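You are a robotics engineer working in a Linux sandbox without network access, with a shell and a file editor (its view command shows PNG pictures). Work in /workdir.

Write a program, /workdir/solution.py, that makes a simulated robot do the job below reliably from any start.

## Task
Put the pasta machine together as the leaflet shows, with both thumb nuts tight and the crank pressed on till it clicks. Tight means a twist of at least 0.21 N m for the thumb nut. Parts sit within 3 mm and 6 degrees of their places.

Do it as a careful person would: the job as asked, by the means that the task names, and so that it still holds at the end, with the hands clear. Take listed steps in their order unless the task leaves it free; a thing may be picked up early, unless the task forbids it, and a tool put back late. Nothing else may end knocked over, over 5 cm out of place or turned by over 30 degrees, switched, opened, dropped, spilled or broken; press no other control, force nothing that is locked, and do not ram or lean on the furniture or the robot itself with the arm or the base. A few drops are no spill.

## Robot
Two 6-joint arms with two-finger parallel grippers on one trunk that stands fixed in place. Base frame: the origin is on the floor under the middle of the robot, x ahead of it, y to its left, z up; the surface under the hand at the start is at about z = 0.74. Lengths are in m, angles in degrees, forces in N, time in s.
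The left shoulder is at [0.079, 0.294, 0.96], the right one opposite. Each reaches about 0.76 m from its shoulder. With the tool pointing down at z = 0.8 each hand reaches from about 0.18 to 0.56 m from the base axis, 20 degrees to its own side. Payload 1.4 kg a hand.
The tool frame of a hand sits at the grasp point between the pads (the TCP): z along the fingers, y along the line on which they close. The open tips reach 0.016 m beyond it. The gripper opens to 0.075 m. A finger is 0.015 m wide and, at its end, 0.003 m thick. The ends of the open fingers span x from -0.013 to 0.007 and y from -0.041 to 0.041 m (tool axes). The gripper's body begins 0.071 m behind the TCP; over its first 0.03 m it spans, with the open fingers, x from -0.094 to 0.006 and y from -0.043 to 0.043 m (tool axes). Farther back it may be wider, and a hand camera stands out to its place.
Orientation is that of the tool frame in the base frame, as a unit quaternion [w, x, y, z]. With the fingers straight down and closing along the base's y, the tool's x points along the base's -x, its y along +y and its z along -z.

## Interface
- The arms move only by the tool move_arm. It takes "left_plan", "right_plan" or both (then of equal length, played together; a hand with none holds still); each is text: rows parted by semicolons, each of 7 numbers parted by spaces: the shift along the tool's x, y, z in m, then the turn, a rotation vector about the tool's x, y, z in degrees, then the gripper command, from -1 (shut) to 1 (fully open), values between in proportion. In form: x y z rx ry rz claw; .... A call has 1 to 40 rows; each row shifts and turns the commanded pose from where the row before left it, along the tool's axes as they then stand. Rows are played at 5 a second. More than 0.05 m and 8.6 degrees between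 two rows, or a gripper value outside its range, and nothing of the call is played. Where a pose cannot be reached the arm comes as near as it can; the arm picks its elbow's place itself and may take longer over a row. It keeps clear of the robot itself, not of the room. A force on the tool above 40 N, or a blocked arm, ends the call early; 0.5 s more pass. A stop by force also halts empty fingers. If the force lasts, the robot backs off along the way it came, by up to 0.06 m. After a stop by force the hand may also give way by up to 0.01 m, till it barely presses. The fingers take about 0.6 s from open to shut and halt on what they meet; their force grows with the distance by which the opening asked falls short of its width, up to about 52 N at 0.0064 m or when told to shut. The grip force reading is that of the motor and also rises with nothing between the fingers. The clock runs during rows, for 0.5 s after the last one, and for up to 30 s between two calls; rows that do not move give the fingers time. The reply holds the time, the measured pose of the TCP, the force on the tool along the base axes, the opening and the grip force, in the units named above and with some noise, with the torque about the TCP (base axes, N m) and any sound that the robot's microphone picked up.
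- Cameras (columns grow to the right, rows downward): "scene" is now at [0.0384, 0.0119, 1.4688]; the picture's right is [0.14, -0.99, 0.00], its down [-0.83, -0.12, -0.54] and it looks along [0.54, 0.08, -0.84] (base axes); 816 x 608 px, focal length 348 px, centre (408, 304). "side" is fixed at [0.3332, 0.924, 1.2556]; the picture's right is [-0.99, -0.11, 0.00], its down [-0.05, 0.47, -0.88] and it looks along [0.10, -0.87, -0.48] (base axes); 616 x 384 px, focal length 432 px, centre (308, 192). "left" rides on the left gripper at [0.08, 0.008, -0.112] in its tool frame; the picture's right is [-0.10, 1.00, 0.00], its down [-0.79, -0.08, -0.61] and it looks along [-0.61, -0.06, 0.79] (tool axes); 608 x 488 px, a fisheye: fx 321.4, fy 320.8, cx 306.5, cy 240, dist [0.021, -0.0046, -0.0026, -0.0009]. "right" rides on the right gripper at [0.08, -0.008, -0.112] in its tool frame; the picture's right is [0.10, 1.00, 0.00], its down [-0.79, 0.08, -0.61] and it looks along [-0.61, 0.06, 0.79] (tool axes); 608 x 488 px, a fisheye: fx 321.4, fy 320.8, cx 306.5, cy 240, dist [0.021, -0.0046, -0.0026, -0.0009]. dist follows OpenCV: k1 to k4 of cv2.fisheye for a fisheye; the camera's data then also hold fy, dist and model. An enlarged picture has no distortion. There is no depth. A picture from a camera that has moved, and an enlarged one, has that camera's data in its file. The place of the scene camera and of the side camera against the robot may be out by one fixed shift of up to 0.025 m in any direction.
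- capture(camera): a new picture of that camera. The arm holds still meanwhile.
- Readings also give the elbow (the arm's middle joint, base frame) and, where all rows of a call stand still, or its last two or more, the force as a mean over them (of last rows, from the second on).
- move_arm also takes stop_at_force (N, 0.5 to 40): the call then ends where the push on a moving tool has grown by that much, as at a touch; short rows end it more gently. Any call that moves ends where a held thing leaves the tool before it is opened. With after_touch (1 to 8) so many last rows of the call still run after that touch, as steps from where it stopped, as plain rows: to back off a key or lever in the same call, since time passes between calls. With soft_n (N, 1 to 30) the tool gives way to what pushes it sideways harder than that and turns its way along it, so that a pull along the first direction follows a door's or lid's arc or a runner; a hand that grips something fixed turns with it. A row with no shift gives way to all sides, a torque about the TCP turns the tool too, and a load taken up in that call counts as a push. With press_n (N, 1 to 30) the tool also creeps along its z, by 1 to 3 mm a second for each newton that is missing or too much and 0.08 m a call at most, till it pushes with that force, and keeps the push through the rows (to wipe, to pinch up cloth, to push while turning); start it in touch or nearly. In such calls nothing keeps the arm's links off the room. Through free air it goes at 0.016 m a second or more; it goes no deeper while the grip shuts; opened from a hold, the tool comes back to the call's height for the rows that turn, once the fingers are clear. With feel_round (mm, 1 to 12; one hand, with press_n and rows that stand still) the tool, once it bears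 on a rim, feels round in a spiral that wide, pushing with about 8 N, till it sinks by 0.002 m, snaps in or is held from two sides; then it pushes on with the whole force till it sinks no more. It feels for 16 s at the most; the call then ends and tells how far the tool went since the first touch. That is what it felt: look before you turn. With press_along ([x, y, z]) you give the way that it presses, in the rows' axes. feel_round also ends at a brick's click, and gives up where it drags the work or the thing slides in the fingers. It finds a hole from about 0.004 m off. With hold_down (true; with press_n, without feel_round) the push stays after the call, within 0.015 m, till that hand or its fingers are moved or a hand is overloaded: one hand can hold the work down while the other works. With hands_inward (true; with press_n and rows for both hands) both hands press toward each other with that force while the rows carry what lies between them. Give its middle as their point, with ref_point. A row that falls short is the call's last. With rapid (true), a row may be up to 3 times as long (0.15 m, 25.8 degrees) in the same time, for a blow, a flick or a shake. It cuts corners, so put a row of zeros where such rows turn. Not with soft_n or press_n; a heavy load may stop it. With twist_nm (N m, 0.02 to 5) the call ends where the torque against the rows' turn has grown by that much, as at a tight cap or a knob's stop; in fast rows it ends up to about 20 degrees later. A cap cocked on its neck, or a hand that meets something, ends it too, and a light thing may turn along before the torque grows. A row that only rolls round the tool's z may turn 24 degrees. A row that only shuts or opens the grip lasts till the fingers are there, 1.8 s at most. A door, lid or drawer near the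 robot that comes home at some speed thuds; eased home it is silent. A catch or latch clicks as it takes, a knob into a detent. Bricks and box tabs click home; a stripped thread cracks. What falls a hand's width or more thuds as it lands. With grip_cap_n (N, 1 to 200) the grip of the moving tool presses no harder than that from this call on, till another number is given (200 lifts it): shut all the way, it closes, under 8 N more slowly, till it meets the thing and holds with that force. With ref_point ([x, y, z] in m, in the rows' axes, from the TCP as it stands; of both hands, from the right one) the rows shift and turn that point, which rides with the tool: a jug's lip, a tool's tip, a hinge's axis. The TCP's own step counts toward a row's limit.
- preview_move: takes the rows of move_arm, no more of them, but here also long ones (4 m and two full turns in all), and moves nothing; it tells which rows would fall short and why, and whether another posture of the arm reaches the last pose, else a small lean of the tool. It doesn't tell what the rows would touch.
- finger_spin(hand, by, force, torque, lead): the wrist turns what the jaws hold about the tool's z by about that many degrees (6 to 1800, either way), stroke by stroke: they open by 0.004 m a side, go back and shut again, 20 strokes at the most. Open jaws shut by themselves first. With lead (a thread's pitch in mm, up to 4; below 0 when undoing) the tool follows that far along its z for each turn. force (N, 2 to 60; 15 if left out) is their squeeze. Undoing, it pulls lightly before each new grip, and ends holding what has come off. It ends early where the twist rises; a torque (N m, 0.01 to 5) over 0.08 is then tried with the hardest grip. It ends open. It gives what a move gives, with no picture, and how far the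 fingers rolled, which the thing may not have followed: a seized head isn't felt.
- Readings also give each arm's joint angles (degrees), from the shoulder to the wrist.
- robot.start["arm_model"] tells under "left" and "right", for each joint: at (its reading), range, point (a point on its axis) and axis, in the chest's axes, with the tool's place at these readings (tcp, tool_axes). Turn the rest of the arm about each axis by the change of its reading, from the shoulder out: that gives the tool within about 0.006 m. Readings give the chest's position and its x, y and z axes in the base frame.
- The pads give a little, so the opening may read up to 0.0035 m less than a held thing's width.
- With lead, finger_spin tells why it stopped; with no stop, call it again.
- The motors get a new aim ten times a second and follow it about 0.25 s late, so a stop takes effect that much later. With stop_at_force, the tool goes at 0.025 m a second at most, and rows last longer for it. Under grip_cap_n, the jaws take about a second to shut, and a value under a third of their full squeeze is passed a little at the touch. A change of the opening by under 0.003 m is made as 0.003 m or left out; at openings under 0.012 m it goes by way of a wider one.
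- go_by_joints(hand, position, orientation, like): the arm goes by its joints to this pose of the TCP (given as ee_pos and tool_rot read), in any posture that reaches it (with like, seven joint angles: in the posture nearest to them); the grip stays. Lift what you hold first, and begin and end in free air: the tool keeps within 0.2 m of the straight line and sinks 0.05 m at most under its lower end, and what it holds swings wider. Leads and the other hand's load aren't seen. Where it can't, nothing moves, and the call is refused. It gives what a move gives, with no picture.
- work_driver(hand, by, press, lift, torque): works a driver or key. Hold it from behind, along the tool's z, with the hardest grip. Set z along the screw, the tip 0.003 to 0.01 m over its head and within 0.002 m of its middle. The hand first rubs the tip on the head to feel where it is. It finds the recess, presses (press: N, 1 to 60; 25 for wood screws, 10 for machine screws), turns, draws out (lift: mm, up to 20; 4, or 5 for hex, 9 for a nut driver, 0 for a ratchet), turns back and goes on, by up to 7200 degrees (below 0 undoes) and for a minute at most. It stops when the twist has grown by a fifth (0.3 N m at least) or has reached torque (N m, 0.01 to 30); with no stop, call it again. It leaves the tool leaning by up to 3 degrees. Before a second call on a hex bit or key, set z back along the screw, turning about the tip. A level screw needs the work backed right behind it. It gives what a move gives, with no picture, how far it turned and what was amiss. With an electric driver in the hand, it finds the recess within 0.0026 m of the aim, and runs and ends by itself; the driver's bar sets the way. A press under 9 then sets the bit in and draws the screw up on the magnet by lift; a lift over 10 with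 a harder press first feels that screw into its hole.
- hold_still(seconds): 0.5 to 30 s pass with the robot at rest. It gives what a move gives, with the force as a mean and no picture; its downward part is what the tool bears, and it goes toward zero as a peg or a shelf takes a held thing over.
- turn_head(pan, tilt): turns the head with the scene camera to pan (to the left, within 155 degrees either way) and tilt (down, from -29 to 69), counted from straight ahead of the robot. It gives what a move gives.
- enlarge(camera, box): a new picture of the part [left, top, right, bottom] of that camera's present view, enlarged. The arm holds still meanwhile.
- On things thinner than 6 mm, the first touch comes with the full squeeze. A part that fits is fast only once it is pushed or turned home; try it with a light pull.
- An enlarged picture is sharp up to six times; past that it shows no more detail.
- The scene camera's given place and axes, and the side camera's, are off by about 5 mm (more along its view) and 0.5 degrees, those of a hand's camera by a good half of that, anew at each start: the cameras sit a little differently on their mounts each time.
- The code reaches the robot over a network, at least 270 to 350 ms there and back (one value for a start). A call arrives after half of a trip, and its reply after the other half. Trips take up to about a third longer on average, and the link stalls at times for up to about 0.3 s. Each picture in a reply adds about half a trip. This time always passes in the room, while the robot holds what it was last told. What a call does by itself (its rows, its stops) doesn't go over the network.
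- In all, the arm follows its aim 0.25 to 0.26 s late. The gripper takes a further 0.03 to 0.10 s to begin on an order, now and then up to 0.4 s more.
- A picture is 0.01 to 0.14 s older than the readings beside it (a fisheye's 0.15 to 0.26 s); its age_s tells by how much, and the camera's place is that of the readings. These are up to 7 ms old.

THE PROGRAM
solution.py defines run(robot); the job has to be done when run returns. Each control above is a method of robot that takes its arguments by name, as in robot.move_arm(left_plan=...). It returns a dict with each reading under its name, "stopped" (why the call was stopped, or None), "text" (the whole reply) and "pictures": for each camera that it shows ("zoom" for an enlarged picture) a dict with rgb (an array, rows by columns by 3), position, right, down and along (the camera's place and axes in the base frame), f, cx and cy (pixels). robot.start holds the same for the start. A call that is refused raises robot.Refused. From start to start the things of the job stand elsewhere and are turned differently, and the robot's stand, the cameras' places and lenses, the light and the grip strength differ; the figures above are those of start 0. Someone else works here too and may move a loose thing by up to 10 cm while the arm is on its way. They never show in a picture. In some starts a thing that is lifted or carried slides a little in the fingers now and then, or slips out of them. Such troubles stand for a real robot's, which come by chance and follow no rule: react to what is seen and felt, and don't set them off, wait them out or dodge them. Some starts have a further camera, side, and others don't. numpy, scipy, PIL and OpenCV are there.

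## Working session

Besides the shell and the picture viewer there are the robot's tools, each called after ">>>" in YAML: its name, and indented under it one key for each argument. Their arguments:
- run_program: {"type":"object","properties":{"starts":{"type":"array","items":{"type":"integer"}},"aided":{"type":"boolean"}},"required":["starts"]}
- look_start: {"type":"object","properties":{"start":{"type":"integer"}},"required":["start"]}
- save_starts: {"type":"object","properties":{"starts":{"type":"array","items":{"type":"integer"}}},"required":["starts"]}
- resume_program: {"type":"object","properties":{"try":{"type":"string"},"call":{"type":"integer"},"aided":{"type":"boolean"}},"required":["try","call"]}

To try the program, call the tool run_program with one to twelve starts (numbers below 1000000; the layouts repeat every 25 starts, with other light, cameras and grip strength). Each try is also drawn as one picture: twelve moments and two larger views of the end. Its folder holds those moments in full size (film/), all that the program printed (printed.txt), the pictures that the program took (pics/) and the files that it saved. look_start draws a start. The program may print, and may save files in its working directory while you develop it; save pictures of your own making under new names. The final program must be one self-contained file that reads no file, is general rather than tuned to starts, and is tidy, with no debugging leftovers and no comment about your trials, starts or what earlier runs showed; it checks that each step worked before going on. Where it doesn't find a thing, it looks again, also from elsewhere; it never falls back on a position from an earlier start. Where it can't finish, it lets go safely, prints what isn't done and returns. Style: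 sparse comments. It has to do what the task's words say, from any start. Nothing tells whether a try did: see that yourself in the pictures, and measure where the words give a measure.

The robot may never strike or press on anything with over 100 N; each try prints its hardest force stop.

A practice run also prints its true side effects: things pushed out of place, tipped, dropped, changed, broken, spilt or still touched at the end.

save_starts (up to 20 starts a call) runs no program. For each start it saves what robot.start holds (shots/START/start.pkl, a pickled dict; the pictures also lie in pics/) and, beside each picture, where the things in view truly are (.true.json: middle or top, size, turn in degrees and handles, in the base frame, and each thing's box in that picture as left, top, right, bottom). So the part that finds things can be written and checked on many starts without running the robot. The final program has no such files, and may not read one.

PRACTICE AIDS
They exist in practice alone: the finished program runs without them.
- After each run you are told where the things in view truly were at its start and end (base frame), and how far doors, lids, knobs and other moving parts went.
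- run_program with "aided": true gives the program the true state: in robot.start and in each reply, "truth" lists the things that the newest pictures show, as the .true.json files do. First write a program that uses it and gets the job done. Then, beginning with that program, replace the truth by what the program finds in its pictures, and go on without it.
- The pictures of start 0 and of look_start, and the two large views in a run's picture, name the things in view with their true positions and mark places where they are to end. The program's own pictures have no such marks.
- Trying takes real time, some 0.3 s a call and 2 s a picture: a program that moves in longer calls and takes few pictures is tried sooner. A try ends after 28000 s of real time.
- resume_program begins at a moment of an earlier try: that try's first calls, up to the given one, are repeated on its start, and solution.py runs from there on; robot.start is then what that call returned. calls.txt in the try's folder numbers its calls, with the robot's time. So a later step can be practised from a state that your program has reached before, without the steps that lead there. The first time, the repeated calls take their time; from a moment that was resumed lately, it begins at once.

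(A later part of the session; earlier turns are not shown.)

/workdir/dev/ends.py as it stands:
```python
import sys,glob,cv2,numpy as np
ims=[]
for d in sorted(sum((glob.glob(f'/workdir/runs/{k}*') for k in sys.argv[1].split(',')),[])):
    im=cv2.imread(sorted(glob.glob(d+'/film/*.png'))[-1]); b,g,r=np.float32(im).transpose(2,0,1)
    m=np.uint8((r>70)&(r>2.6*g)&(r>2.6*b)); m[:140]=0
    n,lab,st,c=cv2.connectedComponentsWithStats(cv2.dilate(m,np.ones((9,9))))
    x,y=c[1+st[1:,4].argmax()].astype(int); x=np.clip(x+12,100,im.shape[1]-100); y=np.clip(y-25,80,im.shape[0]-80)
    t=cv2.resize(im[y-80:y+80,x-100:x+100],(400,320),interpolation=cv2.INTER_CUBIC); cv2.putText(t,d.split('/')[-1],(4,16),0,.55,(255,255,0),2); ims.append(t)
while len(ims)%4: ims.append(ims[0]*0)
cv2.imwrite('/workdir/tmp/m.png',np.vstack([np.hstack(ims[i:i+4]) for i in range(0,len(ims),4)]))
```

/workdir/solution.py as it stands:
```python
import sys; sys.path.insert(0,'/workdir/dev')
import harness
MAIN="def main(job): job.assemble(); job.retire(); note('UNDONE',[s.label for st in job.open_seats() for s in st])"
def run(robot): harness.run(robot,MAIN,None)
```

>>> run_program:
  starts: [194,168,150,151,129,139,141,148]

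```text
start 194: the program ran to its end; ended at 2595 s after 1336 calls; force stops 0; side effects: none; picture: runs/047_start194/film.png
truly, at the start (base frame, m): pasta machine frame middle [0.558, 0.144, 0.823], turned 174.0 degrees; drive roller middle [0.511, 0.435, 0.769], turned 2.0 degrees; smooth roller middle [0.573, 0.444, 0.769], turned 2.0 degrees; grooved roller middle [0.635, 0.446, 0.769], turned 2.0 degrees; grooved roller middle [0.696, 0.448, 0.769], turned 2.0 degrees; gear middle [0.429, 0.543, 0.764], turned 2.0 degrees; gear middle [0.431, 0.491, 0.764], turned 2.0 degrees; gear middle [0.433, 0.439, 0.764], turned 2.0 degrees; gear middle [0.435, 0.387, 0.764], turned 2.0 degrees; bearing block middle [0.438, -0.193, 0.763], turned -39.0 degrees; bearing block middle [0.456, -0.044, 0.754], turned 147.0 degrees; bearing block middle [0.52, -0.098, 0.763], turned -21.0 degrees; bearing block middle [0.472, -0.292, 0.763], turned 11.0 degrees; keeper bar middle [0.702, -0.077, 0.754], turned -149.0 degrees; keeper bar middle [0.679, -0.195, 0.756], turned -90.0 degrees; feed table middle [0.551, -0.192, 0.762], turned 154.0 degrees
truly, at the end (base frame, m): pasta machine frame middle [0.495, 0.129, 0.823], turned 84.0 degrees; drive roller middle [0.48, 0.151, 0.82], turned -6.0 degrees; smooth roller middle [0.479, 0.145, 0.851], turned 174.0 degrees; grooved roller middle [0.551, 0.139, 0.82], turned -6.0 degrees; grooved roller middle [0.551, 0.139, 0.851], turned 174.0 degrees; gear middle [0.544, 0.06, 0.85], turned -6.0 degrees; gear middle [0.543, 0.06, 0.82], turned -6.0 degrees; gear middle [0.471, 0.066, 0.85], turned 174.0 degrees; gear middle [0.472, 0.065, 0.82], turned -6.0 degrees; bearing block middle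 [0.557, 0.204, 0.872], turned 84.0 degrees; bearing block middle [0.544, 0.073, 0.872], turned 84.0 degrees; bearing block middle [0.486, 0.211, 0.872], turned -96.0 degrees; bearing block middle [0.473, 0.079, 0.872], turned 84.0 degrees; keeper bar middle [0.522, 0.207, 0.889], turned -96.0 degrees; keeper bar middle [0.509, 0.075, 0.889], turned -95.0 degrees; feed table middle [0.42, 0.152, 0.829], turned -96.0 degrees
Setback: the block lies otherwise than planned for.
Setback: the keeper is not where it was seen.
Setback: no free way for the right arm.
Setback: the keeper was not gripped.
Setback: the keeper is not where it was seen.
Setback: no room for the left arm.

start 168: the program ran to its end; ended at 1799 s after 966 calls; force stops 0; side effects: none; picture: runs/047_start168/film.png
truly, at the start (base frame, m): pasta machine frame middle [0.527, 0.161, 0.823], turned 179.0 degrees; drive roller middle [0.421, 0.433, 0.769], turned 5.0 degrees; smooth roller middle [0.482, 0.445, 0.769], turned 5.0 degrees; grooved roller middle [0.544, 0.45, 0.769], turned 5.0 degrees; grooved roller middle [0.606, 0.455, 0.769], turned 5.0 degrees; gear middle [0.334, 0.538, 0.764], turned 5.0 degrees; gear middle [0.338, 0.486, 0.764], turned 5.0 degrees; gear middle [0.343, 0.434, 0.764], turned 5.0 degrees; gear middle [0.347, 0.383, 0.764], turned 5.0 degrees; bearing block middle [0.352, -0.068, 0.763], turned 16.0 degrees; bearing block middle [0.383, -0.208, 0.763], turned -159.0 degrees; bearing block middle [0.441, -0.047, 0.754], turned -126.0 degrees; bearing block middle [0.254, -0.318, 0.75], turned 171.0 degrees; keeper bar middle [0.549, -0.054, 0.755], turned -114.0 degrees; keeper bar middle [0.592, -0.212, 0.756], turned 80.0 degrees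; feed table middle [0.398, -0.138, 0.761], turned 176.0 degrees
truly, at the end (base frame, m): pasta machine frame middle [0.387, 0.135, 0.823], turned -99.0 degrees; drive roller middle [0.401, 0.112, 0.82], turned 171.0 degrees; smooth roller middle [0.402, 0.118, 0.851], turned -9.0 degrees; grooved roller middle [0.33, 0.128, 0.82], turned 171.0 degrees; grooved roller middle [0.331, 0.128, 0.851], turned -9.0 degrees; gear middle [0.343, 0.207, 0.85], turned -9.0 degrees; gear middle [0.414, 0.197, 0.85], turned -9.0 degrees; gear middle [0.414, 0.197, 0.82], turned 171.0 degrees; gear middle [0.342, 0.207, 0.82], turned -9.0 degrees; bearing block middle [0.341, 0.194, 0.872], turned -98.0 degrees; bearing block middle [0.392, 0.053, 0.872], turned -99.0 degrees; bearing block middle [0.412, 0.183, 0.872], turned 81.0 degrees; bearing block middle [0.321, 0.064, 0.872], turned -99.0 degrees; keeper bar middle [0.377, 0.188, 0.889], turned -99.0 degrees; keeper bar middle [0.355, 0.059, 0.889], turned 81.0 degrees; feed table middle [0.461, 0.108, 0.829], turned 81.0 degrees
Setback: the nut lies otherwise than planned for.
Setback: no way to fit the guard.

start 150: the program ran to its end; ended at 1930 s after 1017 calls; force stops 0; side effects: none; picture: runs/047_start150/film.png
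truly, at the start (base frame, m): pasta machine frame middle [0.523, 0.063, 0.823], turned -84.0 degrees; drive roller middle [0.452, 0.382, 0.769], turned 1.0 degrees; smooth roller middle [0.514, 0.39, 0.769], turned 1.0 degrees; grooved roller middle [0.576, 0.391, 0.769], turned 1.0 degrees; grooved roller middle [0.638, 0.392, 0.769], turned 1.0 degrees; gear middle [0.372, 0.493, 0.764], turned 1.0 degrees; gear middle [0.373, 0.441, 0.764], turned 1.0 degrees; gear middle [0.374, 0.389, 0.764], turned 1.0 degrees; gear middle [0.375, 0.337, 0.764], turned 1.0 degrees; bearing block middle [0.562, -0.267, 0.763], turned -104.0 degrees; bearing block middle [0.412, -0.158, 0.763], turned 140.0 degrees; bearing block middle [0.34, -0.199, 0.763], turned 123.0 degrees; bearing block middle [0.35, -0.097, 0.754], turned 16.0 degrees; keeper bar middle [0.611, -0.121, 0.756], turned -117.0 degrees; keeper bar middle [0.674, -0.321, 0.756], turned 156.0 degrees; feed table middle [0.482, -0.18, 0.763], turned -90.0 degrees
truly, at the end (base frame, m): pasta machine frame middle [0.43, 0.04, 0.823], turned -103.0 degrees; drive roller middle [0.443, 0.016, 0.82], turned 167.0 degrees; smooth roller middle [0.444, 0.022, 0.851], turned -13.0 degrees; grooved roller middle [0.374, 0.037, 0.82], turned -13.0 degrees; grooved roller middle [0.374, 0.037, 0.851], turned 167.0 degrees; gear middle [0.391, 0.115, 0.85], turned 167.0 degrees; gear middle [0.462, 0.1, 0.82], turned 167.0 degrees; gear middle [0.392, 0.114, 0.82], turned -13.0 degrees; gear middle [0.462, 0.099, 0.85], turned -13.0 degrees; bearing block middle [0.459, 0.085, 0.872], turned -103.0 degrees; bearing block middle [0.429, -0.043, 0.872], turned 77.0 degrees; bearing block middle [0.359, -0.027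, 0.872], turned 77.0 degrees; bearing block middle [0.389, 0.102, 0.872], turned -103.0 degrees; keeper bar middle [0.394, -0.035, 0.889], turned -103.0 degrees; keeper bar middle [0.423, 0.094, 0.889], turned 77.0 degrees; feed table middle [0.503, 0.007, 0.829], turned -103.0 degrees
Setback: no free way for the right arm.

start 151: the program ran to its end; ended at 1994 s after 980 calls; force stops 0; side effects: none; picture: runs/047_start151/film.png
truly, at the start (base frame, m): pasta machine frame middle [0.466, 0.189, 0.823], turned -36.0 degrees; drive roller middle [0.354, 0.496, 0.769], turned 0.0 degrees; smooth roller middle [0.416, 0.503, 0.769], turned 0.0 degrees; grooved roller middle [0.478, 0.503, 0.769], turned 0.0 degrees; grooved roller middle [0.54, 0.503, 0.769], turned 0.0 degrees; gear middle [0.276, 0.608, 0.764], turned 0.0 degrees; gear middle [0.276, 0.556, 0.764], turned 0.0 degrees; gear middle [0.276, 0.504, 0.764], turned 0.0 degrees; gear middle [0.276, 0.452, 0.764], turned 0.0 degrees; bearing block middle [0.28, -0.145, 0.763], turned 6.0 degrees; bearing block middle [0.329, -0.138, 0.763], turned -58.0 degrees; bearing block middle [0.25, -0.264, 0.763], turned 51.0 degrees; bearing block middle [0.467, -0.066, 0.763], turned 129.0 degrees; keeper bar middle [0.568, -0.027, 0.756], turned 124.0 degrees; keeper bar middle [0.503, -0.113, 0.756], turned -90.0 degrees; feed table middle [0.382, -0.08, 0.763], turned -90.0 degrees
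truly, at the end (base frame, m): pasta machine frame middle [0.356, 0.157, 0.823], turned -89.0 degrees; drive roller middle [0.373, 0.137, 0.82], turned -179.0 degrees; smooth roller middle [0.373, 0.143, 0.851], turned 1.0 degrees; grooved roller middle [0.302, 0.141, 0.82], turned 1.0 degrees; grooved roller middle [0.301, 0.141, 0.851], turned 1.0 degrees; gear middle [0.372, 0.223, 0.85], turned 1.0 degrees; gear middle [0.3, 0.221, 0.85], turned 1.0 degrees; gear middle [0.372, 0.223, 0.82], turned -179.0 degrees; gear middle [0.301, 0.222, 0.82], turned 178.0 degrees; bearing block middle [0.301, 0.207, 0.872], turned -89.0 degrees; bearing block middle [0.372, 0.208, 0.872], turned -89.0 degrees; bearing block middle [0.374, 0.077, 0.872], turned 91.0 degrees; bearing block middle [0.302, 0.076, 0.872], turned 91.0 degrees; keeper bar middle [0.337, 0.208, 0.889], turned 91.0 degrees; keeper bar middle [0.337, 0.076, 0.889], turned -89.0 degrees; feed table middle [0.433, 0.144, 0.829], turned -89.0 degrees
Setback: no way to fit the guard.

start 129: the program ran to its end; ended at 1831 s after 943 calls; force stops 0; side effects: none; picture: runs/047_start129/film.png
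truly, at the start (base frame, m): pasta machine frame middle [0.378, 0.432, 0.823], turned -112.0 degrees; drive roller middle [0.055, 0.59, 0.769], turned 45.0 degrees; smooth roller middle [0.094, 0.639, 0.769], turned 45.0 degrees; grooved roller middle [0.138, 0.683, 0.769], turned 45.0 degrees; grooved roller middle [0.182, 0.727, 0.769], turned 45.0 degrees; gear middle [-0.079, 0.614, 0.764], turned 45.0 degrees; gear middle [-0.042, 0.577, 0.764], turned 45.0 degrees; gear middle [-0.005, 0.541, 0.764], turned 45.0 degrees; gear middle [0.031, 0.504, 0.764], turned 45.0 degrees; bearing block middle [0.449, 0.156, 0.763], turned 173.0 degrees; bearing block middle [0.408, 0.104, 0.763], turned -118.0 degrees; bearing block middle [0.632, 0.263, 0.763], turned -99.0 degrees; bearing block middle [0.402, 0.197, 0.763], turned -13.0 degrees; keeper bar middle [0.529, 0.324, 0.756], turned -45.0 degrees; keeper bar middle [0.577, 0.276, 0.756], turned -45.0 degrees; feed table middle [0.468, 0.214, 0.763], turned -45.0 degrees
truly, at the end (base frame, m): pasta machine frame middle [0.378, 0.432, 0.823], turned -112.0 degrees; drive roller middle [0.387, 0.406, 0.82], turned 158.0 degrees; smooth roller middle [0.389, 0.412, 0.851], turned -22.0 degrees; grooved roller middle [0.322, 0.439, 0.82], turned -22.0 degrees; grooved roller middle [0.322, 0.438, 0.851], turned -22.0 degrees; gear middle [0.419, 0.486, 0.82], turned 158.0 degrees; gear middle [0.352, 0.512, 0.82], turned -22.0 degrees; gear middle [0.352, 0.512, 0.85], turned -22.0 degrees; gear middle [0.419, 0.486, 0.85], turned -22.0 degrees; bearing block middle [0.297, 0.378, 0.872], turned -112.0 degrees; bearing block middle [0.347, 0.5, 0.872], turned -112.0 degrees; bearing block middle [0.414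, 0.473, 0.872], turned -112.0 degrees; bearing block middle [0.364, 0.351, 0.872], turned 68.0 degrees; keeper bar middle [0.38, 0.487, 0.889], turned -112.0 degrees; keeper bar middle [0.332, 0.364, 0.889], turned -112.0 degrees; feed table middle [0.444, 0.389, 0.829], turned 68.0 degrees
Setback: the left arm was stopped: stopped in row 4 (left hand): the held thing left the tool; the commanded pose is now the measured one.
Setback: the crank has slipped out of the hand.

start 139: the program ran to its end; ended at 2220 s after 1110 calls; force stops 0; side effects: none; picture: runs/047_start139/film.png
truly, at the start (base frame, m): pasta machine frame middle [0.405, -0.119, 0.823], turned 0.0 degrees; drive roller middle [0.325, 0.237, 0.769], turned 0.0 degrees; smooth roller middle [0.387, 0.244, 0.769], turned 0.0 degrees; grooved roller middle [0.449, 0.244, 0.769], turned 0.0 degrees; grooved roller middle [0.511, 0.244, 0.769], turned 0.0 degrees; gear middle [0.247, 0.349, 0.764], turned 0.0 degrees; gear middle [0.247, 0.297, 0.764], turned 0.0 degrees; gear middle [0.247, 0.245, 0.764], turned 0.0 degrees; gear middle [0.247, 0.193, 0.764], turned 0.0 degrees; bearing block middle [0.208, -0.233, 0.75], turned -71.0 degrees; bearing block middle [0.307, -0.242, 0.754], turned 72.0 degrees; bearing block middle [0.402, -0.415, 0.763], turned 123.0 degrees; bearing block middle [0.409, -0.355, 0.763], turned -97.0 degrees; keeper bar middle [0.483, -0.296, 0.756], turned 94.0 degrees; keeper bar middle [0.532, -0.401, 0.755], turned -111.0 degrees; feed table middle [0.262, -0.357, 0.758], turned 145.0 degrees
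truly, at the end (base frame, m): pasta machine frame middle [0.401, -0.064, 0.823], turned -112.0 degrees; drive roller middle [0.409, -0.089, 0.82], turned 158.0 degrees; smooth roller middle [0.411, -0.083, 0.851], turned -22.0 degrees; grooved roller middle [0.345, -0.058, 0.82], turned -22.0 degrees; grooved roller middle [0.344, -0.057, 0.851], turned -22.0 degrees; gear middle [0.375, 0.016, 0.82], turned -22.0 degrees; gear middle [0.442, -0.01, 0.82], turned -22.0 degrees; gear middle [0.441, -0.01, 0.85], turned -22.0 degrees; gear middle [0.374, 0.016, 0.85], turned 158.0 degrees; bearing block middle [0.369, 0.004, 0.872], turned 68.0 degrees; bearing block middle [0.386, -0.145, 0.872], turned 68.0 degrees; bearing block middle [0.436, -0.023, 0.872], turned 68.0 degrees; bearing block middle [0.32, -0.118, 0.872], turned -112.0 degrees; keeper bar middle [0.352, -0.131, 0.889], turned 69.0 degrees; keeper bar middle [0.402, -0.009, 0.889], turned -112.0 degrees; feed table middle [0.466, -0.107, 0.829], turned -112.0 degrees
Setback: the left arm was stopped: stopped in row 4 (left hand): the held thing left the tool; the commanded pose is now the measured one.
Setback: the grooved roller has slipped out of the hand.
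Setback: the guard was not gripped.
Setback: the guard does not go in.

start 141: the program ran to its end; ended at 2987 s after 1290 calls; force stops 0; side effects: none; picture: runs/047_start141/film.png
truly, at the start (base frame, m): pasta machine frame middle [0.412, 0.188, 0.823], turned 43.0 degrees; drive roller middle [0.376, 0.491, 0.769], turned -3.0 degrees; smooth roller middle [0.439, 0.494, 0.769], turned -3.0 degrees; grooved roller middle [0.501, 0.49, 0.769], turned -3.0 degrees; grooved roller middle [0.562, 0.486, 0.769], turned -3.0 degrees; gear middle [0.305, 0.607, 0.764], turned -3.0 degrees; gear middle [0.302, 0.555, 0.764], turned -3.0 degrees; gear middle [0.299, 0.503, 0.764], turned -3.0 degrees; gear middle [0.296, 0.451, 0.764], turned -3.0 degrees; bearing block middle [0.277, 0.016, 0.751], turned 3.0 degrees; bearing block middle [0.421, 0.002, 0.754], turned -24.0 degrees; bearing block middle [0.442, -0.142, 0.763], turned -89.0 degrees; bearing block middle [0.459, -0.258, 0.763], turned 17.0 degrees; keeper bar middle [0.508, -0.029, 0.756], turned -112.0 degrees; keeper bar middle [0.547, -0.138, 0.756], turned 65.0 degrees; feed table middle [0.382, -0.08, 0.763], turned -90.0 degrees
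truly, at the end (base frame, m): pasta machine frame middle [0.312, 0.194, 0.823], turned -89.0 degrees; drive roller middle [0.329, 0.173, 0.82], turned -179.0 degrees; smooth roller middle [0.33, 0.179, 0.851], turned 1.0 degrees; grooved roller middle [0.258, 0.177, 0.82], turned 1.0 degrees; grooved roller middle [0.257, 0.177, 0.851], turned 1.0 degrees; gear middle [0.328, 0.259, 0.85], turned 1.0 degrees; gear middle [0.328, 0.259, 0.82], turned -179.0 degrees; gear middle [0.256, 0.257, 0.85], turned 1.0 degrees; gear middle [0.257, 0.257, 0.82], turned 1.0 degrees; bearing block middle [0.257, 0.244, 0.872], turned 91.0 degrees; bearing block middle [0.328, 0.245, 0.872], turned 91.0 degrees; bearing block middle [0.33, 0.113, 0.872], turned -89.0 degrees; bearing block middle [0.258, 0.112, 0.872], turned -89.0 degrees; keeper bar middle [0.293, 0.245, 0.889], turned -89.0 degrees; keeper bar middle [0.293, 0.113, 0.889], turned 91.0 degrees; feed table middle [0.389, 0.18, 0.829], turned -89.0 degrees
Setback: the gear lies otherwise than planned for.
Setback: the gear lies otherwise than planned for.
Setback: the gear is not where it was seen.

start 148: the program ran to its end; ended at 2001 s after 1022 calls; force stops 0; side effects: none; picture: runs/047_start148/film.png
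truly, at the start (base frame, m): pasta machine frame middle [0.36, 0.008, 0.823], turned 2.0 degrees; drive roller middle [0.356, 0.278, 0.769], turned 0.0 degrees; smooth roller middle [0.418, 0.285, 0.769], turned 0.0 degrees; grooved roller middle [0.48, 0.285, 0.769], turned 0.0 degrees; grooved roller middle [0.542, 0.285, 0.769], turned 0.0 degrees; gear middle [0.278, 0.39, 0.764], turned 0.0 degrees; gear middle [0.278, 0.338, 0.764], turned 0.0 degrees; gear middle [0.278, 0.286, 0.764], turned 0.0 degrees; gear middle [0.278, 0.234, 0.764], turned 0.0 degrees; bearing block middle [0.211, -0.372, 0.751], turned -87.0 degrees; bearing block middle [0.239, -0.274, 0.763], turned 154.0 degrees; bearing block middle [0.328, -0.195, 0.754], turned 91.0 degrees; bearing block middle [0.326, -0.38, 0.763], turned -164.0 degrees; keeper bar middle [0.528, -0.279, 0.756], turned -76.0 degrees; keeper bar middle [0.502, -0.332, 0.756], turned -86.0 degrees; feed table middle [0.381, -0.336, 0.762], turned -87.0 degrees
truly, at the end (base frame, m): pasta machine frame middle [0.342, -0.016, 0.823], turned 71.0 degrees; drive roller middle [0.332, 0.009, 0.82], turned -19.0 degrees; smooth roller middle [0.33, 0.003, 0.851], turned -19.0 degrees; grooved roller middle [0.398, -0.019, 0.82], turned -19.0 degrees; grooved roller middle [0.398, -0.018, 0.851], turned -19.0 degrees; gear middle [0.373, -0.094, 0.82], turned -19.0 degrees; gear middle [0.304, -0.072, 0.82], turned -19.0 degrees; gear middle [0.372, -0.094, 0.85], turned -19.0 degrees; gear middle [0.304, -0.072, 0.85], turned -19.0 degrees; bearing block middle [0.419, 0.043, 0.872], turned 71.0 degrees; bearing block middle [0.309, -0.059, 0.872], turned -109.0 degrees; bearing block middle [0.351, 0.066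, 0.872], turned 71.0 degrees; bearing block middle [0.377, -0.082, 0.872], turned -109.0 degrees; keeper bar middle [0.344, -0.071, 0.889], turned -109.0 degrees; keeper bar middle [0.385, 0.054, 0.889], turned -109.0 degrees; feed table middle [0.272, 0.023, 0.829], turned 71.0 degrees
Setback: the smooth roller is not where it was seen.
Setback: the smooth roller lies otherwise than planned for.
Setback: the smooth roller is not where it was seen.
Setback: the guard lies otherwise than planned for.
```

```bash
cd /workdir; cp tmp/sol046.py solution.py; for d in runs/047*; do echo $d $(grep -c "heard=snap" $d/raw.txt) $(grep UNDONE $d/log.txt) $(grep tightened $d/log.txt | grep -v MARK | cut -d' ' -f3-| tr '\n' ';'); done; rm -f tmp/m.png; python3 dev/ends.py 047; grep -n "SETBACK\|tolerated\|AGAIN\|RAKE\|raked\| aside " runs/047*/log.txt | sed 's/runs.047_start//; s/.log.txt:[0-9]*:/ /' | cut -c1-140
```

```text
runs/047_start129 1 943 UNDONE () 2197.50 52.50 0.60;2212.50 67.50 0.52;
runs/047_start139 1 1110 UNDONE () 2182.50 37.50 0.46;2175.00 30.00 0.46;
runs/047_start141 1 1290 UNDONE () 2190.00 45.00 0.49;2190.00 45.00 0.53;
runs/047_start148 1 1022 UNDONE () 2190.00 45.00 0.56;2197.50 52.50 0.65;
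runs/047_start150 1 1017 UNDONE () 2190.00 45.00 0.59;2182.50 37.50 0.47;
runs/047_start151 1 980 UNDONE () 2205.00 60.00 0.62;2167.50 30.00 0.52;
runs/047_start168 1 966 UNDONE () 2205.00 30.00 0.51;2227.50 82.50 0.63;
runs/047_start194 1 1336 UNDONE () 2205.00 45.00 0.52;2220.00 60.00 0.62;
129 864 SETBACK the left arm was stopped: stopped in row 4 (left hand): the held thing left the tool; the commanded pose is now the measured
129 864 SETBACK the crank has slipped out of the hand
139 219 SETBACK the left arm was stopped: stopped in row 4 (left hand): the held thing left the tool; the commanded pose is now the measured
139 219 SETBACK the grooved roller has slipped out of the hand
139 830 SETBACK the guard was not gripped
139 910 AGAIN guard
139 991 SETBACK the guard does not go in
141 228 AGAIN lower back gear
141 483 SETBACK the gear lies otherwise than planned for
141 485 SETBACK the gear lies otherwise than planned for
141 488 SETBACK the gear is not where it was seen
148 59 aside nut 2.60 (1 3)
148 218 SETBACK the smooth roller is not where it was seen
148 229 SETBACK the smooth roller lies otherwise than planned for
148 261 SETBACK the smooth roller is not where it was seen
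148 931 SETBACK the guard lies otherwise than planned for
150 61 aside nut 3.75 (0 0)
150 450 AGAIN back gear side block
150 497 aside guard inf None
150 497 SETBACK no free way for the right arm
150 509 aside guard 14.44 (1 2)
150 557 AGAIN gear side keeper
151 64 aside nut 2.08 (0 0)
151 817 AGAIN feed table
151 831 SETBACK no way to fit the guard
168 643 SETBACK the nut lies otherwise than planned for
168 851 SETBACK no way to fit the guard
194 61 aside nut 35.04 (0 12)
194 554 SETBACK the block lies otherwise than planned for
194 627 raked None [-0.53 -2.14 -4.07] [-80.00 0.00 0.00] [-95.15 -2.80 -23.83] [4.00 1.50 1.70]
194 631 SETBACK the keeper is not where it was seen
194 646 raked None [2.29 2.96 -1.92] [-80.00 0.00 0.00] [-93.67 -0.31 -26.22] [5.10 1.40 1.70]
194 650 SETBACK no free way for the right arm
194 667 raked None [1.40 0.06 1.49] [-46.19 -19.13 0.00] [-50.14 -17.40 -8.60] [3.20 2.60 4.20]
194 685 SETBACK the keeper was not gripped
194 703 raked None [-0.81 -0.95 -3.41] [-80.00 0.00 0.00] [-98.20 -7.06 -23.54] [6.80 2.50 -0.10]
194 707 SETBACK the keeper is not where it was seen
194 1301 SETBACK no room for the left arm
```

View /workdir/tmp/m.png

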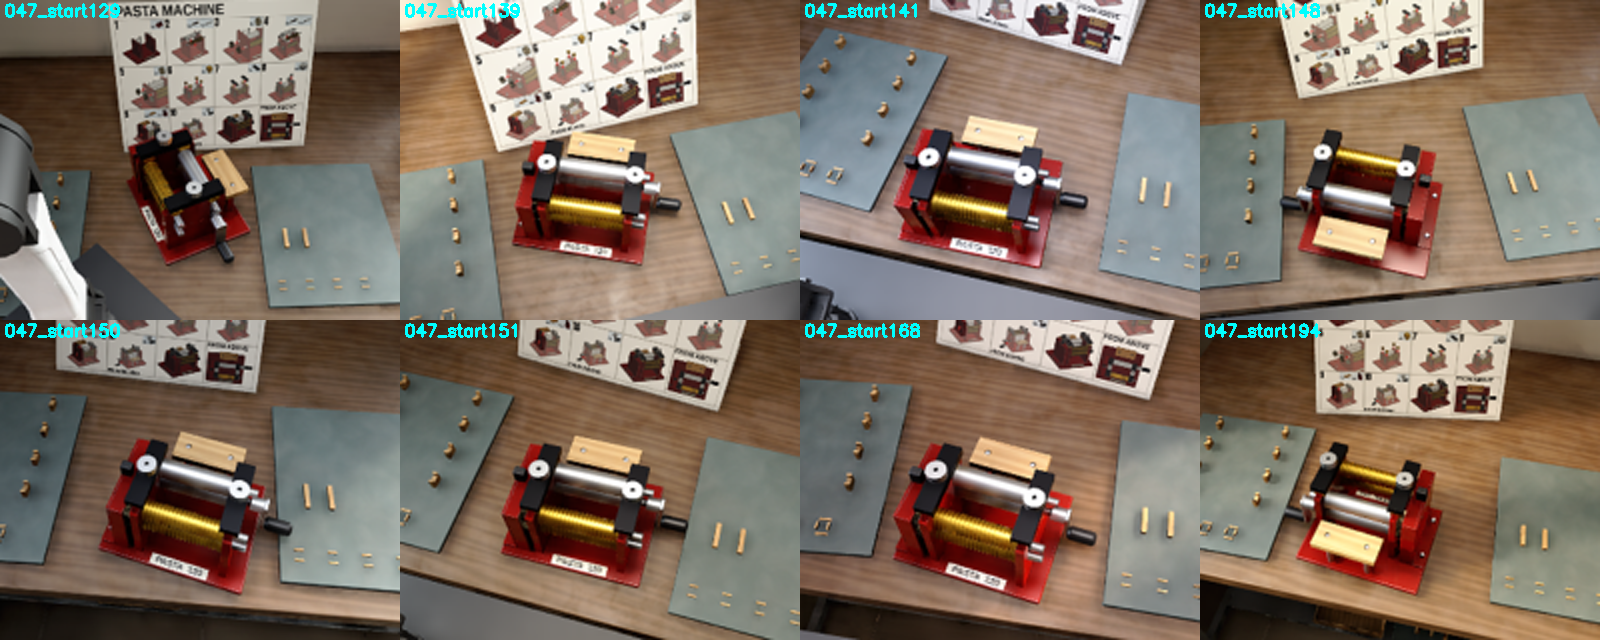

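```bash
cd /workdir; awk '$1>=205 && $1<=500' runs/047_start141/log.txt | grep -v " way \| at grip\| lifted\| hover\| shortfall\|SEE aim\|SEE held" | cut -c1-150 | awk '{ if ($2=="peck"||$2=="shove") {printf "%s ", $2 $6; next} print }' | head -90
```

```text
205 SEE spot gear 0.84 0.92 [-0.24 -0.21 0.65] 1.17
205 plan lower back gear [0.30 0.55 0.77] 1.20 (0 12) False
207 SEE spot gear 0.45 0.56 [2.54 -2.61 -1.09] 1.02
210 gripped 28.60 31.00 [1.32 0.09 0.14]
212 MARK taken t=472 real=715 cpu=167
peck14.10 peck12.89 peck11.99 shove1.17] 224 home? 2.34 [0.00 -0.46 1.19]
228 SEE seated lower back gear 0.48 [-3.36 -0.26 1.56] [-0.00 0.41 -0.42] 0.20
228 AGAIN lower back gear
231 gripped 28.40 30.60 [-0.23 -0.76 -0.18]
peck-0.75 shove1.61] 234 home? -0.10 [0.00 0.23 1.50]
238 SEE seated lower back gear 0.47 [-1.34 0.20 -0.15] [0.00 0.77 0.33] 0.20
240 SEE seated lower back gear 0.55 [-1.26 0.13 0.74] [0.00 1.03 0.42] 0.19
240 MARK lower back gear t=513 real=778 cpu=174
240 plan upper front roller [0.57 0.48 0.76] 0.45 (0 53) False
242 SEE spot grooved roller 0.52 0.46 [-7.35 -3.96 6.99] 1.16
246 gripped 30.40 30.40 [0.06 -0.36 -0.02]
249 MARK taken t=526 real=793 cpu=176
peck30.19 peck12.30 peck-1.32 shove0.00] 259 home? -2.98 [0.23 -0.02 0.00]
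263 SEE seated upper front roller 0.46 [-0.02 -0.61 -0.55] [0.00 0.29 -0.13] 0.58
263 MARK upper front roller t=554 real=837 cpu=181
266 SEE hunt smooth roller [0.54 -0.29 0.75] (0.20 0.18)
267 SEE spot smooth roller 0.17 0.27 [0.73 0.02 -0.30] 3.32
268 SEE spot smooth roller 0.06953 0.27 [-29.83 -29.13 0.90] 5.62
271 SEE hunt smooth roller [0.21 0.42 0.75] (0.19 0.13)
272 SEE spot smooth roller 0.18 0.22 [0.01 0.41 0.15] 2.18
273 SEE spot smooth roller 0.08112 0.18 [27.69 -1.54 0.13] 1.32
276 SEE hunt smooth roller [0.23 -0.16 0.76] (0.22)
277 SEE spot smooth roller 0.12 0.24 [-0.08 0.16 0.30] 1.41
280 SEE hunt smooth roller [0.37 0.59 0.76] (0.26 0.15)
281 SEE spot smooth roller 0.22 0.19 [-0.75 0.43 1.86] 1.13
282 SEE spot smooth roller 0.12 0.16 [-0.22 -0.18 -1.53] 2.19
284 SEE spot smooth roller 0.08061 0.25 [-48.04 -8.21 -0.30] 1.28
286 SEE hunt smooth roller [0.39 0.34 0.76] (0.28 0.18)
287 SEE spot smooth roller 0.16 0.12 [4.15 1.55 -4.47] 4.63
288 SEE spot smooth roller 0.14 0.50 [0.26 0.33 -1.29] 0.55
290 SEE hunt smooth roller [0.27 0.05 0.75] (0.16 0.14)
291 SEE spot smooth roller 0.21 0.26 [-1.53 -0.45 -0.16] 4.70
292 SEE spot smooth roller 0.13 0.21 [2.17 -2.31 -0.67] 1.53
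294 SEE spot smooth roller 0.25 0.25 [11.01 59.90 38.56] 55.74
297 SEE hunt smooth roller [0.27 -0.31 0.75] (0.21 0.17)
298 SEE spot smooth roller 0.18 0.27 [0.06 -0.26 0.06] 3.23
299 SEE spot smooth roller 0.12 0.19 [-5.32 5.95 -0.37] 3.81
301 SEE hunt smooth roller [0.44 -0.09 0.76] (0.22 0.14)
302 SEE spot smooth roller 0.19 0.25 [0.14 -0.05 -0.68] 0.07964
303 SEE spot smooth roller 0.18 0.19 [-24.81 49.70 0.54] 75.33
306 SEE hunt smooth roller [0.22 0.66 0.75] (0.18 0.15)
307 SEE spot smooth roller 0.16 0.24 [-0.09 0.14 -0.28] 4.56
308 SEE spot smooth roller 0.12 0.26 [-0.19 3.55 -0.11] 3.81
311 SEE hunt smooth roller [0.54 -0.35 0.75] (0.28 0.17)
312 SEE spot smooth roller 0.30 0.21 [11.40 10.33 42.13] 54.55
313 SEE spot smooth roller 0.24 0.12 [14.17 -43.83 1.74] 82.54
315 SEE spot smooth roller 0.23 0.30 [-13.68 -7.74 0.43] 13.27
317 SEE spot smooth roller 0.11 0.10 [-4.71 -2.88 -0.06] 10.74
320 SEE hunt smooth roller [0.49 0.61 0.75] (0.15 0.14)
321 SEE spot smooth roller 0.18 0.45 [0.14 0.07 -0.52] 0.38
322 SEE spot smooth roller 0.12 0.25 [-3.73 0.33 -0.81] 0.11
324 SEE hunt smooth roller [0.26 0.19 0.76] (0.18)
325 SEE spot smooth roller 0 0.71 [23.99 -0.19 2.07] 0.99
327 SEE hunt smooth roller [0.52 0.09 0.75] (0.26 0.16)
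328 SEE spot smooth roller 0.20 0.34 [4.85 29.71 -0.15] 1.49
329 SEE spot smooth roller 0.11 0.15 [8.64 0.76 3.19] 6.02
331 SEE spot smooth roller 0.19 0.37 [-0.37 6.62 0.16] 2.11
334 SEE hunt smooth roller [0.58 -0.16 0.75] ()
337 SEE hunt smooth roller [0.54 0.39 0.75] (0.42)
338 SEE spot smooth roller 0.46 0.55 [-0.20 0.09 0.05] 0.19
340 SEE spot smooth roller 0.35 0.46 [-1.59 0.72 0.97] 0.73
340 plan upper back roller [0.44 0.49 0.77] 0.29 (0 53) False
342 SEE spot smooth roller 0.32 0.30 [2.60 0.23 -1.88] 1.42
346 gripped 30.40 30.40 [-0.51 0.65 -0.10]
349 MARK taken t=883 real=1262 cpu=344
peck31.39 peck14.41 peck-0.26 shove0.00] 360 home? -0.64 [0.13 0.10 0.00]
364 SEE seated upper back roller 0.50 [-0.87 0.52 -1.16] [0.00 -0.67 -0.03] 0.59
364 MARK upper back roller t=913 real=1306 cpu=351
367 SEE hunt gear [0.54 -0.29 0.75] (0.35 0.21)
368 SEE spot gear 0.25 0.46 [3.51 -2.51 0.22] 4.89
369 SEE spot gear 0.08803 0.40 [2.85 -1.43 0.04] 5.33
372 SEE hunt gear [0.21 0.42 0.75] (0.40)
373 SEE spot gear 0.44 0.57 [-0.27 -0.22 0.89] 0.64
375 SEE spot gear 0.65 0.77 [1.11 -0.17 1.02] 1.31
375 plan upper front gear [0.30 0.50 0.77] 1.05 (0 12) False
377 SEE spot gear 0.41 0.57 [1.15 -0.93 0.19] 0.15
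380 gripped 28.80 31.00 [-0.00 -0.30 -0.31]
382 MARK taken t=965 real=1361 cpu=365
peck14.67 peck14.64 shove0.90] peck-1.69 shove0.70] 394 home? -1.41 [0.00 -0.19 0.22]
398 SEE seated upper front gear 0.48 [0.35 -0.37 -1.03] [0.00 1.45 0.74] 0.39
398 MARK upper front gear t=992 real=1403 cpu=372
401 SEE hunt gear [0.54 -0.29 0.75] (0.42)
402 SEE spot gear 0.48 0.64 [1.52 -0.87 0.13] 7.11
404 SEE spot gear 0.15 0.32 [-5.56 4.38 1.39] 3.21
407 SEE hunt gear [0.21 0.42 0.75] ()
```

```bash
cd /workdir; awk '$1>=815 && $1<=1050' runs/047_start139/log.txt | grep -v " way \| lifted\| shortfall" | cut -c1-150 | head -100
```

```text
816 nudged lower front gear left 30.56 [1.53 -0.19 0.03] [3.45 0.19 0.94]
818 plan guard [0.53 -0.49 0.82] 4.73 (1 22) False
822 SEE spot guard 0.68 0.75 [-3.04 1.71 1.28] 0.89
827 at grip [-0.18 -0.66 -0.66] [0.08 0.25 0.30 -0.60 -0.07 0.10]
828 gripped 0 13.40 [-0.27 -1.05 -0.85]
830 SETBACK the guard was not gripped
838 SURVEY [401.57 -68.33] -111.90 guar0.62 feed0.95 cran0.36
838 plan guard [0.52 -0.58 0.77] 25.56 (1 91) True
842 SEE spot guard 0.72 0.81 [-1.67 0.30 3.90] 0.57
846 at grip [0.30 0.22 0.35] [-0.04 0.59 -0.97 0.28 -0.13 0.12]
847 gripped 5.80 6.00 [-0.41 -0.05 0.19]
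850 SEE held guard 0.71 [0.64 0.38 0.07] [-0.22 0.30 0.34] 1.00 1
850 MARK taken t=1692 real=2601 cpu=273
852 SEE held guard 0.83 [0.07 0.15 0.08] [0.14 -0.14 -0.20] 1.00 0.50
855 laid 0 [1.74 -0.04 -0.06]
857 MARK laid t=1703 real=2617 cpu=273
857 plan guard [0.43 -0.38 0.77] 11.92 (1 0) True
860 SEE spot guard 0.54 0.66 [0.01 2.52 -0.25] 0.35
864 at grip [-0.69 -0.91 0.10] [0.11 0.07 0.12 -0.00 -0.56 0.29]
865 gripped 13.40 13.40 [-0.72 -0.83 -0.19]
867 SEE held guard 0.66 [-1.75 0.19 -0.92] [-0.90 -0.34 -0.53] 1.00 1
867 MARK taken t=1720 real=2635 cpu=277
869 SEE held guard 0.66 [-1.53 0.64 5.62] [0.68 -4.15 0.64] 1.00 0.50
873 laid 0 [0.43 5.12 5.69]
876 laid 1 [-0.30 3.18 6.60]
879 laid 2 [0.24 1.36 5.52]
881 MARK laid t=1752 real=2675 cpu=283
881 plan guard [0.37 0.24 0.82] 0.44 (0 26) False
884 SEE spot guard 0.54 0.60 [-5.57 4.61 -4.20] 1.20
888 at grip [-0.56 -0.63 0.58] [-0.16 0.17 -0.29 0.18 -0.01 -0.33]
889 gripped 13.40 13.40 [-0.37 -0.26 0.52]
891 SEE held guard 0.68 [-1.46 -0.59 0.49] [-0.19 0.18 0.35] 1.00 1
891 MARK taken t=1778 real=2696 cpu=286
893 SEE held guard 0.69 [0.14 -0.08 -0.12] [0.09 -0.13 -0.17] 1.00 0.50
893 SEE aim 0.62 [-3.12 0.84 -2.46] [-0.17 0.00 -0.30]
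898 hover 19.02 [-0.68 -1.59 0.00] [0.06 -0.21 -0.11 -0.37 -0.38 -0.00]
899 SEE held guard 0.64 [0.02 -0.03 0.03] [0.14 0.11 0.01] 0.57 0.05431
899 SEE aim 0.52 [-0.38 -0.23 0.70] [0.16 0.06 -0.01]
899 MARK hover t=1793 real=2716 cpu=288
900 peck 0 5.80 -> 11.70 [-0.00 0.00 0.00] [0.93 3.97 0.00] [0.65 -0.06 0.02]
901 peck 1 4.70 -> 11.61 [0.46 0.42 0.00] [1.11 3.14 0.00] [0.57 -0.03 0.09]
902 shove 10.85 [0.42 2.98 0.00]
903 peck 2 3.85 -> 5.02 [-0.08 -0.87 0.00] [0.30 1.11 0.00] [0.38 -0.33 -0.03]
904 peck 2 -5.00 -> -1.12 [-0.08 -0.87 0.00] [0.61 0.47 0.00] [0.49 -0.41 -0.03]
905 shove -1.89 [0.18 0.47 0.00]
906 SEE held guard 0.84 [-0.19 0.05 0.02] [-0.14 0.07 0.16] 0.27 0.002623
906 SEE aim 0.47 [-0.57 0.29 -1.01] [-0.04 0.13 0.03]
906 home? -0.84 [0.17 0.93 0.00]
910 SEE seated guard 0.80 [0.80 6.78 3.42] [2.13 0.09 -0.27] 0.50
910 AGAIN guard
912 at grip [0.15 -0.62 -0.40] [0.09 0.00 0.14 -0.22 -0.18 -0.02]
913 gripped 13.60 15.40 [0.76 0.69 0.28]
914 peck 0 -4.62 -> 3.77 [-0.00 0.00 0.00] [0.51 3.48 0.00] [0.80 -0.46 -0.00]
915 shove 3.26 [-0.82 3.53 0.00]
916 peck 1 -3.74 -> 3.53 [0.46 0.42 0.00] [0.90 3.47 0.00] [0.40 -0.28 0.06]
917 shove 3.42 [-0.18 3.18 0.00]
918 peck 2 -3.58 -> 3.50 [-0.08 -0.87 0.00] [2.02 1.40 0.00] [0.06 -0.73 -0.09]
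919 shove 2.75 [-0.94 2.26 0.00]
920 peck 3 -4.25 -> 3.22 [-0.65 0.85 0.00] [1.44 1.33 0.00] [0.27 -0.81 -0.44]
921 shove 2.58 [-1.46 1.68 0.00]
922 SEE held guard 0.83 [-1.25 0.23 4.78] [0.03 -0.57 -0.28] 0.30 0.004238
922 SEE aim 0.47 [1.06 1.34 -1.34] [0.13 0.08 0.26]
922 level 3.54 [0.79 0.75 0.00]
923 peck 4 -3.46 -> 5.43 [1.22 -0.22 -0.00] [4.07 0.49 0.00] [0.80 -0.99 0.01]
924 peck 5 -1.57 -> 4.86 [-1.17 -0.74 0.00] [3.10 0.04 0.00] [0.63 -1.08 0.17]
925 shove 3.75 [0.76 0.38 0.00]
926 peck 6 -3.25 -> 4.07 [0.39 1.47 0.00] [2.42 -0.03 0.00] [0.33 -0.93 -0.48]
927 shove 3.95 [0.79 0.73 0.00]
928 peck 7 -3.05 -> 4.69 [0.76 -1.46 -0.00] [3.09 0.14 0.00] [0.58 -0.88 -0.50]
929 shove 3.19 [2.22 -0.40 0.00]
930 SEE held guard 0.85 [-2.46 0.12 3.98] [-0.72 -0.08 -0.43] 0.35 0.007694
930 SEE aim 0.50 [-0.92 -1.11 -0.85] [0.07 0.01 -0.24]
930 level 4.04 [0.63 -1.24 0.00]
931 peck 8 -2.96 -> 5.60 [-1.65 0.60 0.00] [1.56 -0.08 0.00] [0.31 -1.45 0.39]
932 peck 9 -1.40 -> 5.88 [1.72 0.71 0.00] [2.20 -0.02 0.00] [0.35 -0.59 0.07]
933 shove 4.64 [0.03 -0.20 0.00]
934 peck 10 -2.36 -> 5.84 [-0.83 -1.78 0.00] [1.60 -0.48 0.00] [0.41 -1.03 -0.46]
935 peck 11 -1.16 -> 5.49 [-0.61 1.96 0.00] [1.47 -0.11 0.00] [-0.03 -1.33 -0.04]
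936 shove 4.40 [-0.28 -0.37 0.00]
937 SEE held guard 0.82 [-2.52 0.21 3.82] [-0.43 -0.20 0.01] 0.39 0.01105
937 SEE aim 0.54 [1.01 0.90 0.06] [-0.08 -0.00 0.19]
937 level 4.33 [0.44 -1.83 0.00]
938 peck 12 -2.67 -> 5.77 [1.86 -1.08 -0.00] [3.78 -1.25 0.00] [0.08 -1.54 0.66]
939 peck 13 -1.23 -> 5.97 [-2.18 -0.48 0.00] [2.68 -1.12 0.00] [0.14 -1.61 -0.18]
940 shove 4.95 [0.63 -1.08 0.00]
941 peck 14 -2.05 -> 5.59 [1.34 1.90 0.00] [3.12 -0.37 0.00] [-0.25 -1.55 -0.65]
942 peck 15 -1.41 -> 5.91 [0.31 -2.38 -0.00] [2.96 -1.37 0.00] [0.18 -1.70 0.19]
943 shove 5.46 [0.67 -0.67 0.00]
944 SEE held guard 0.83 [-2.34 0.15 3.89] [-0.36 -0.05 -0.10] 0.40 0.01264
944 SEE aim 0.52 [0.65 -0.02 0.32] [-0.13 -0.07 0.00]
944 level 5.07 [0.80 -2.01 0.00]
945 peck 16 -1.93 -> 6.02 [-1.90 1.60 0.00] [2.05 -1.50 0.00] [0.00 -1.88 0.12]
946 peck 17 -0.98 -> 5.92 [2.55 0.10 0.00] [1.98 -1.84 0.00] [-0.14 -1.84 -0.35]
947 shove 5.29 [1.04 -1.87 0.00]
948 peck 18 -1.71 -> 5.70 [-1.87 -1.85 0.00] [2.41 -2.44 0.00] [-0.02 -2.13 -0.65]
953 SEE held guard 0.68 [-1.56 -0.72 4.28] [1.01 0.71 0.49] 1.00 0.50
953 SEE aim 0.64 [-1.42 -1.80 0.72] [-0.00 0.05 -0.25]
957 hover 17.29 [-1.06 0.66 0.00] [0.20 -0.52 0.32 -0.14 -0.53 0.01]
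958 SEE held guard 0.60 [-0.56 0.48 0.02] [0.43 -0.48 0.36] 0.59 0.06065
958 SEE aim 0.51 [0.43 -0.19 0.47] [0.04 -0.14 -0.04]
```

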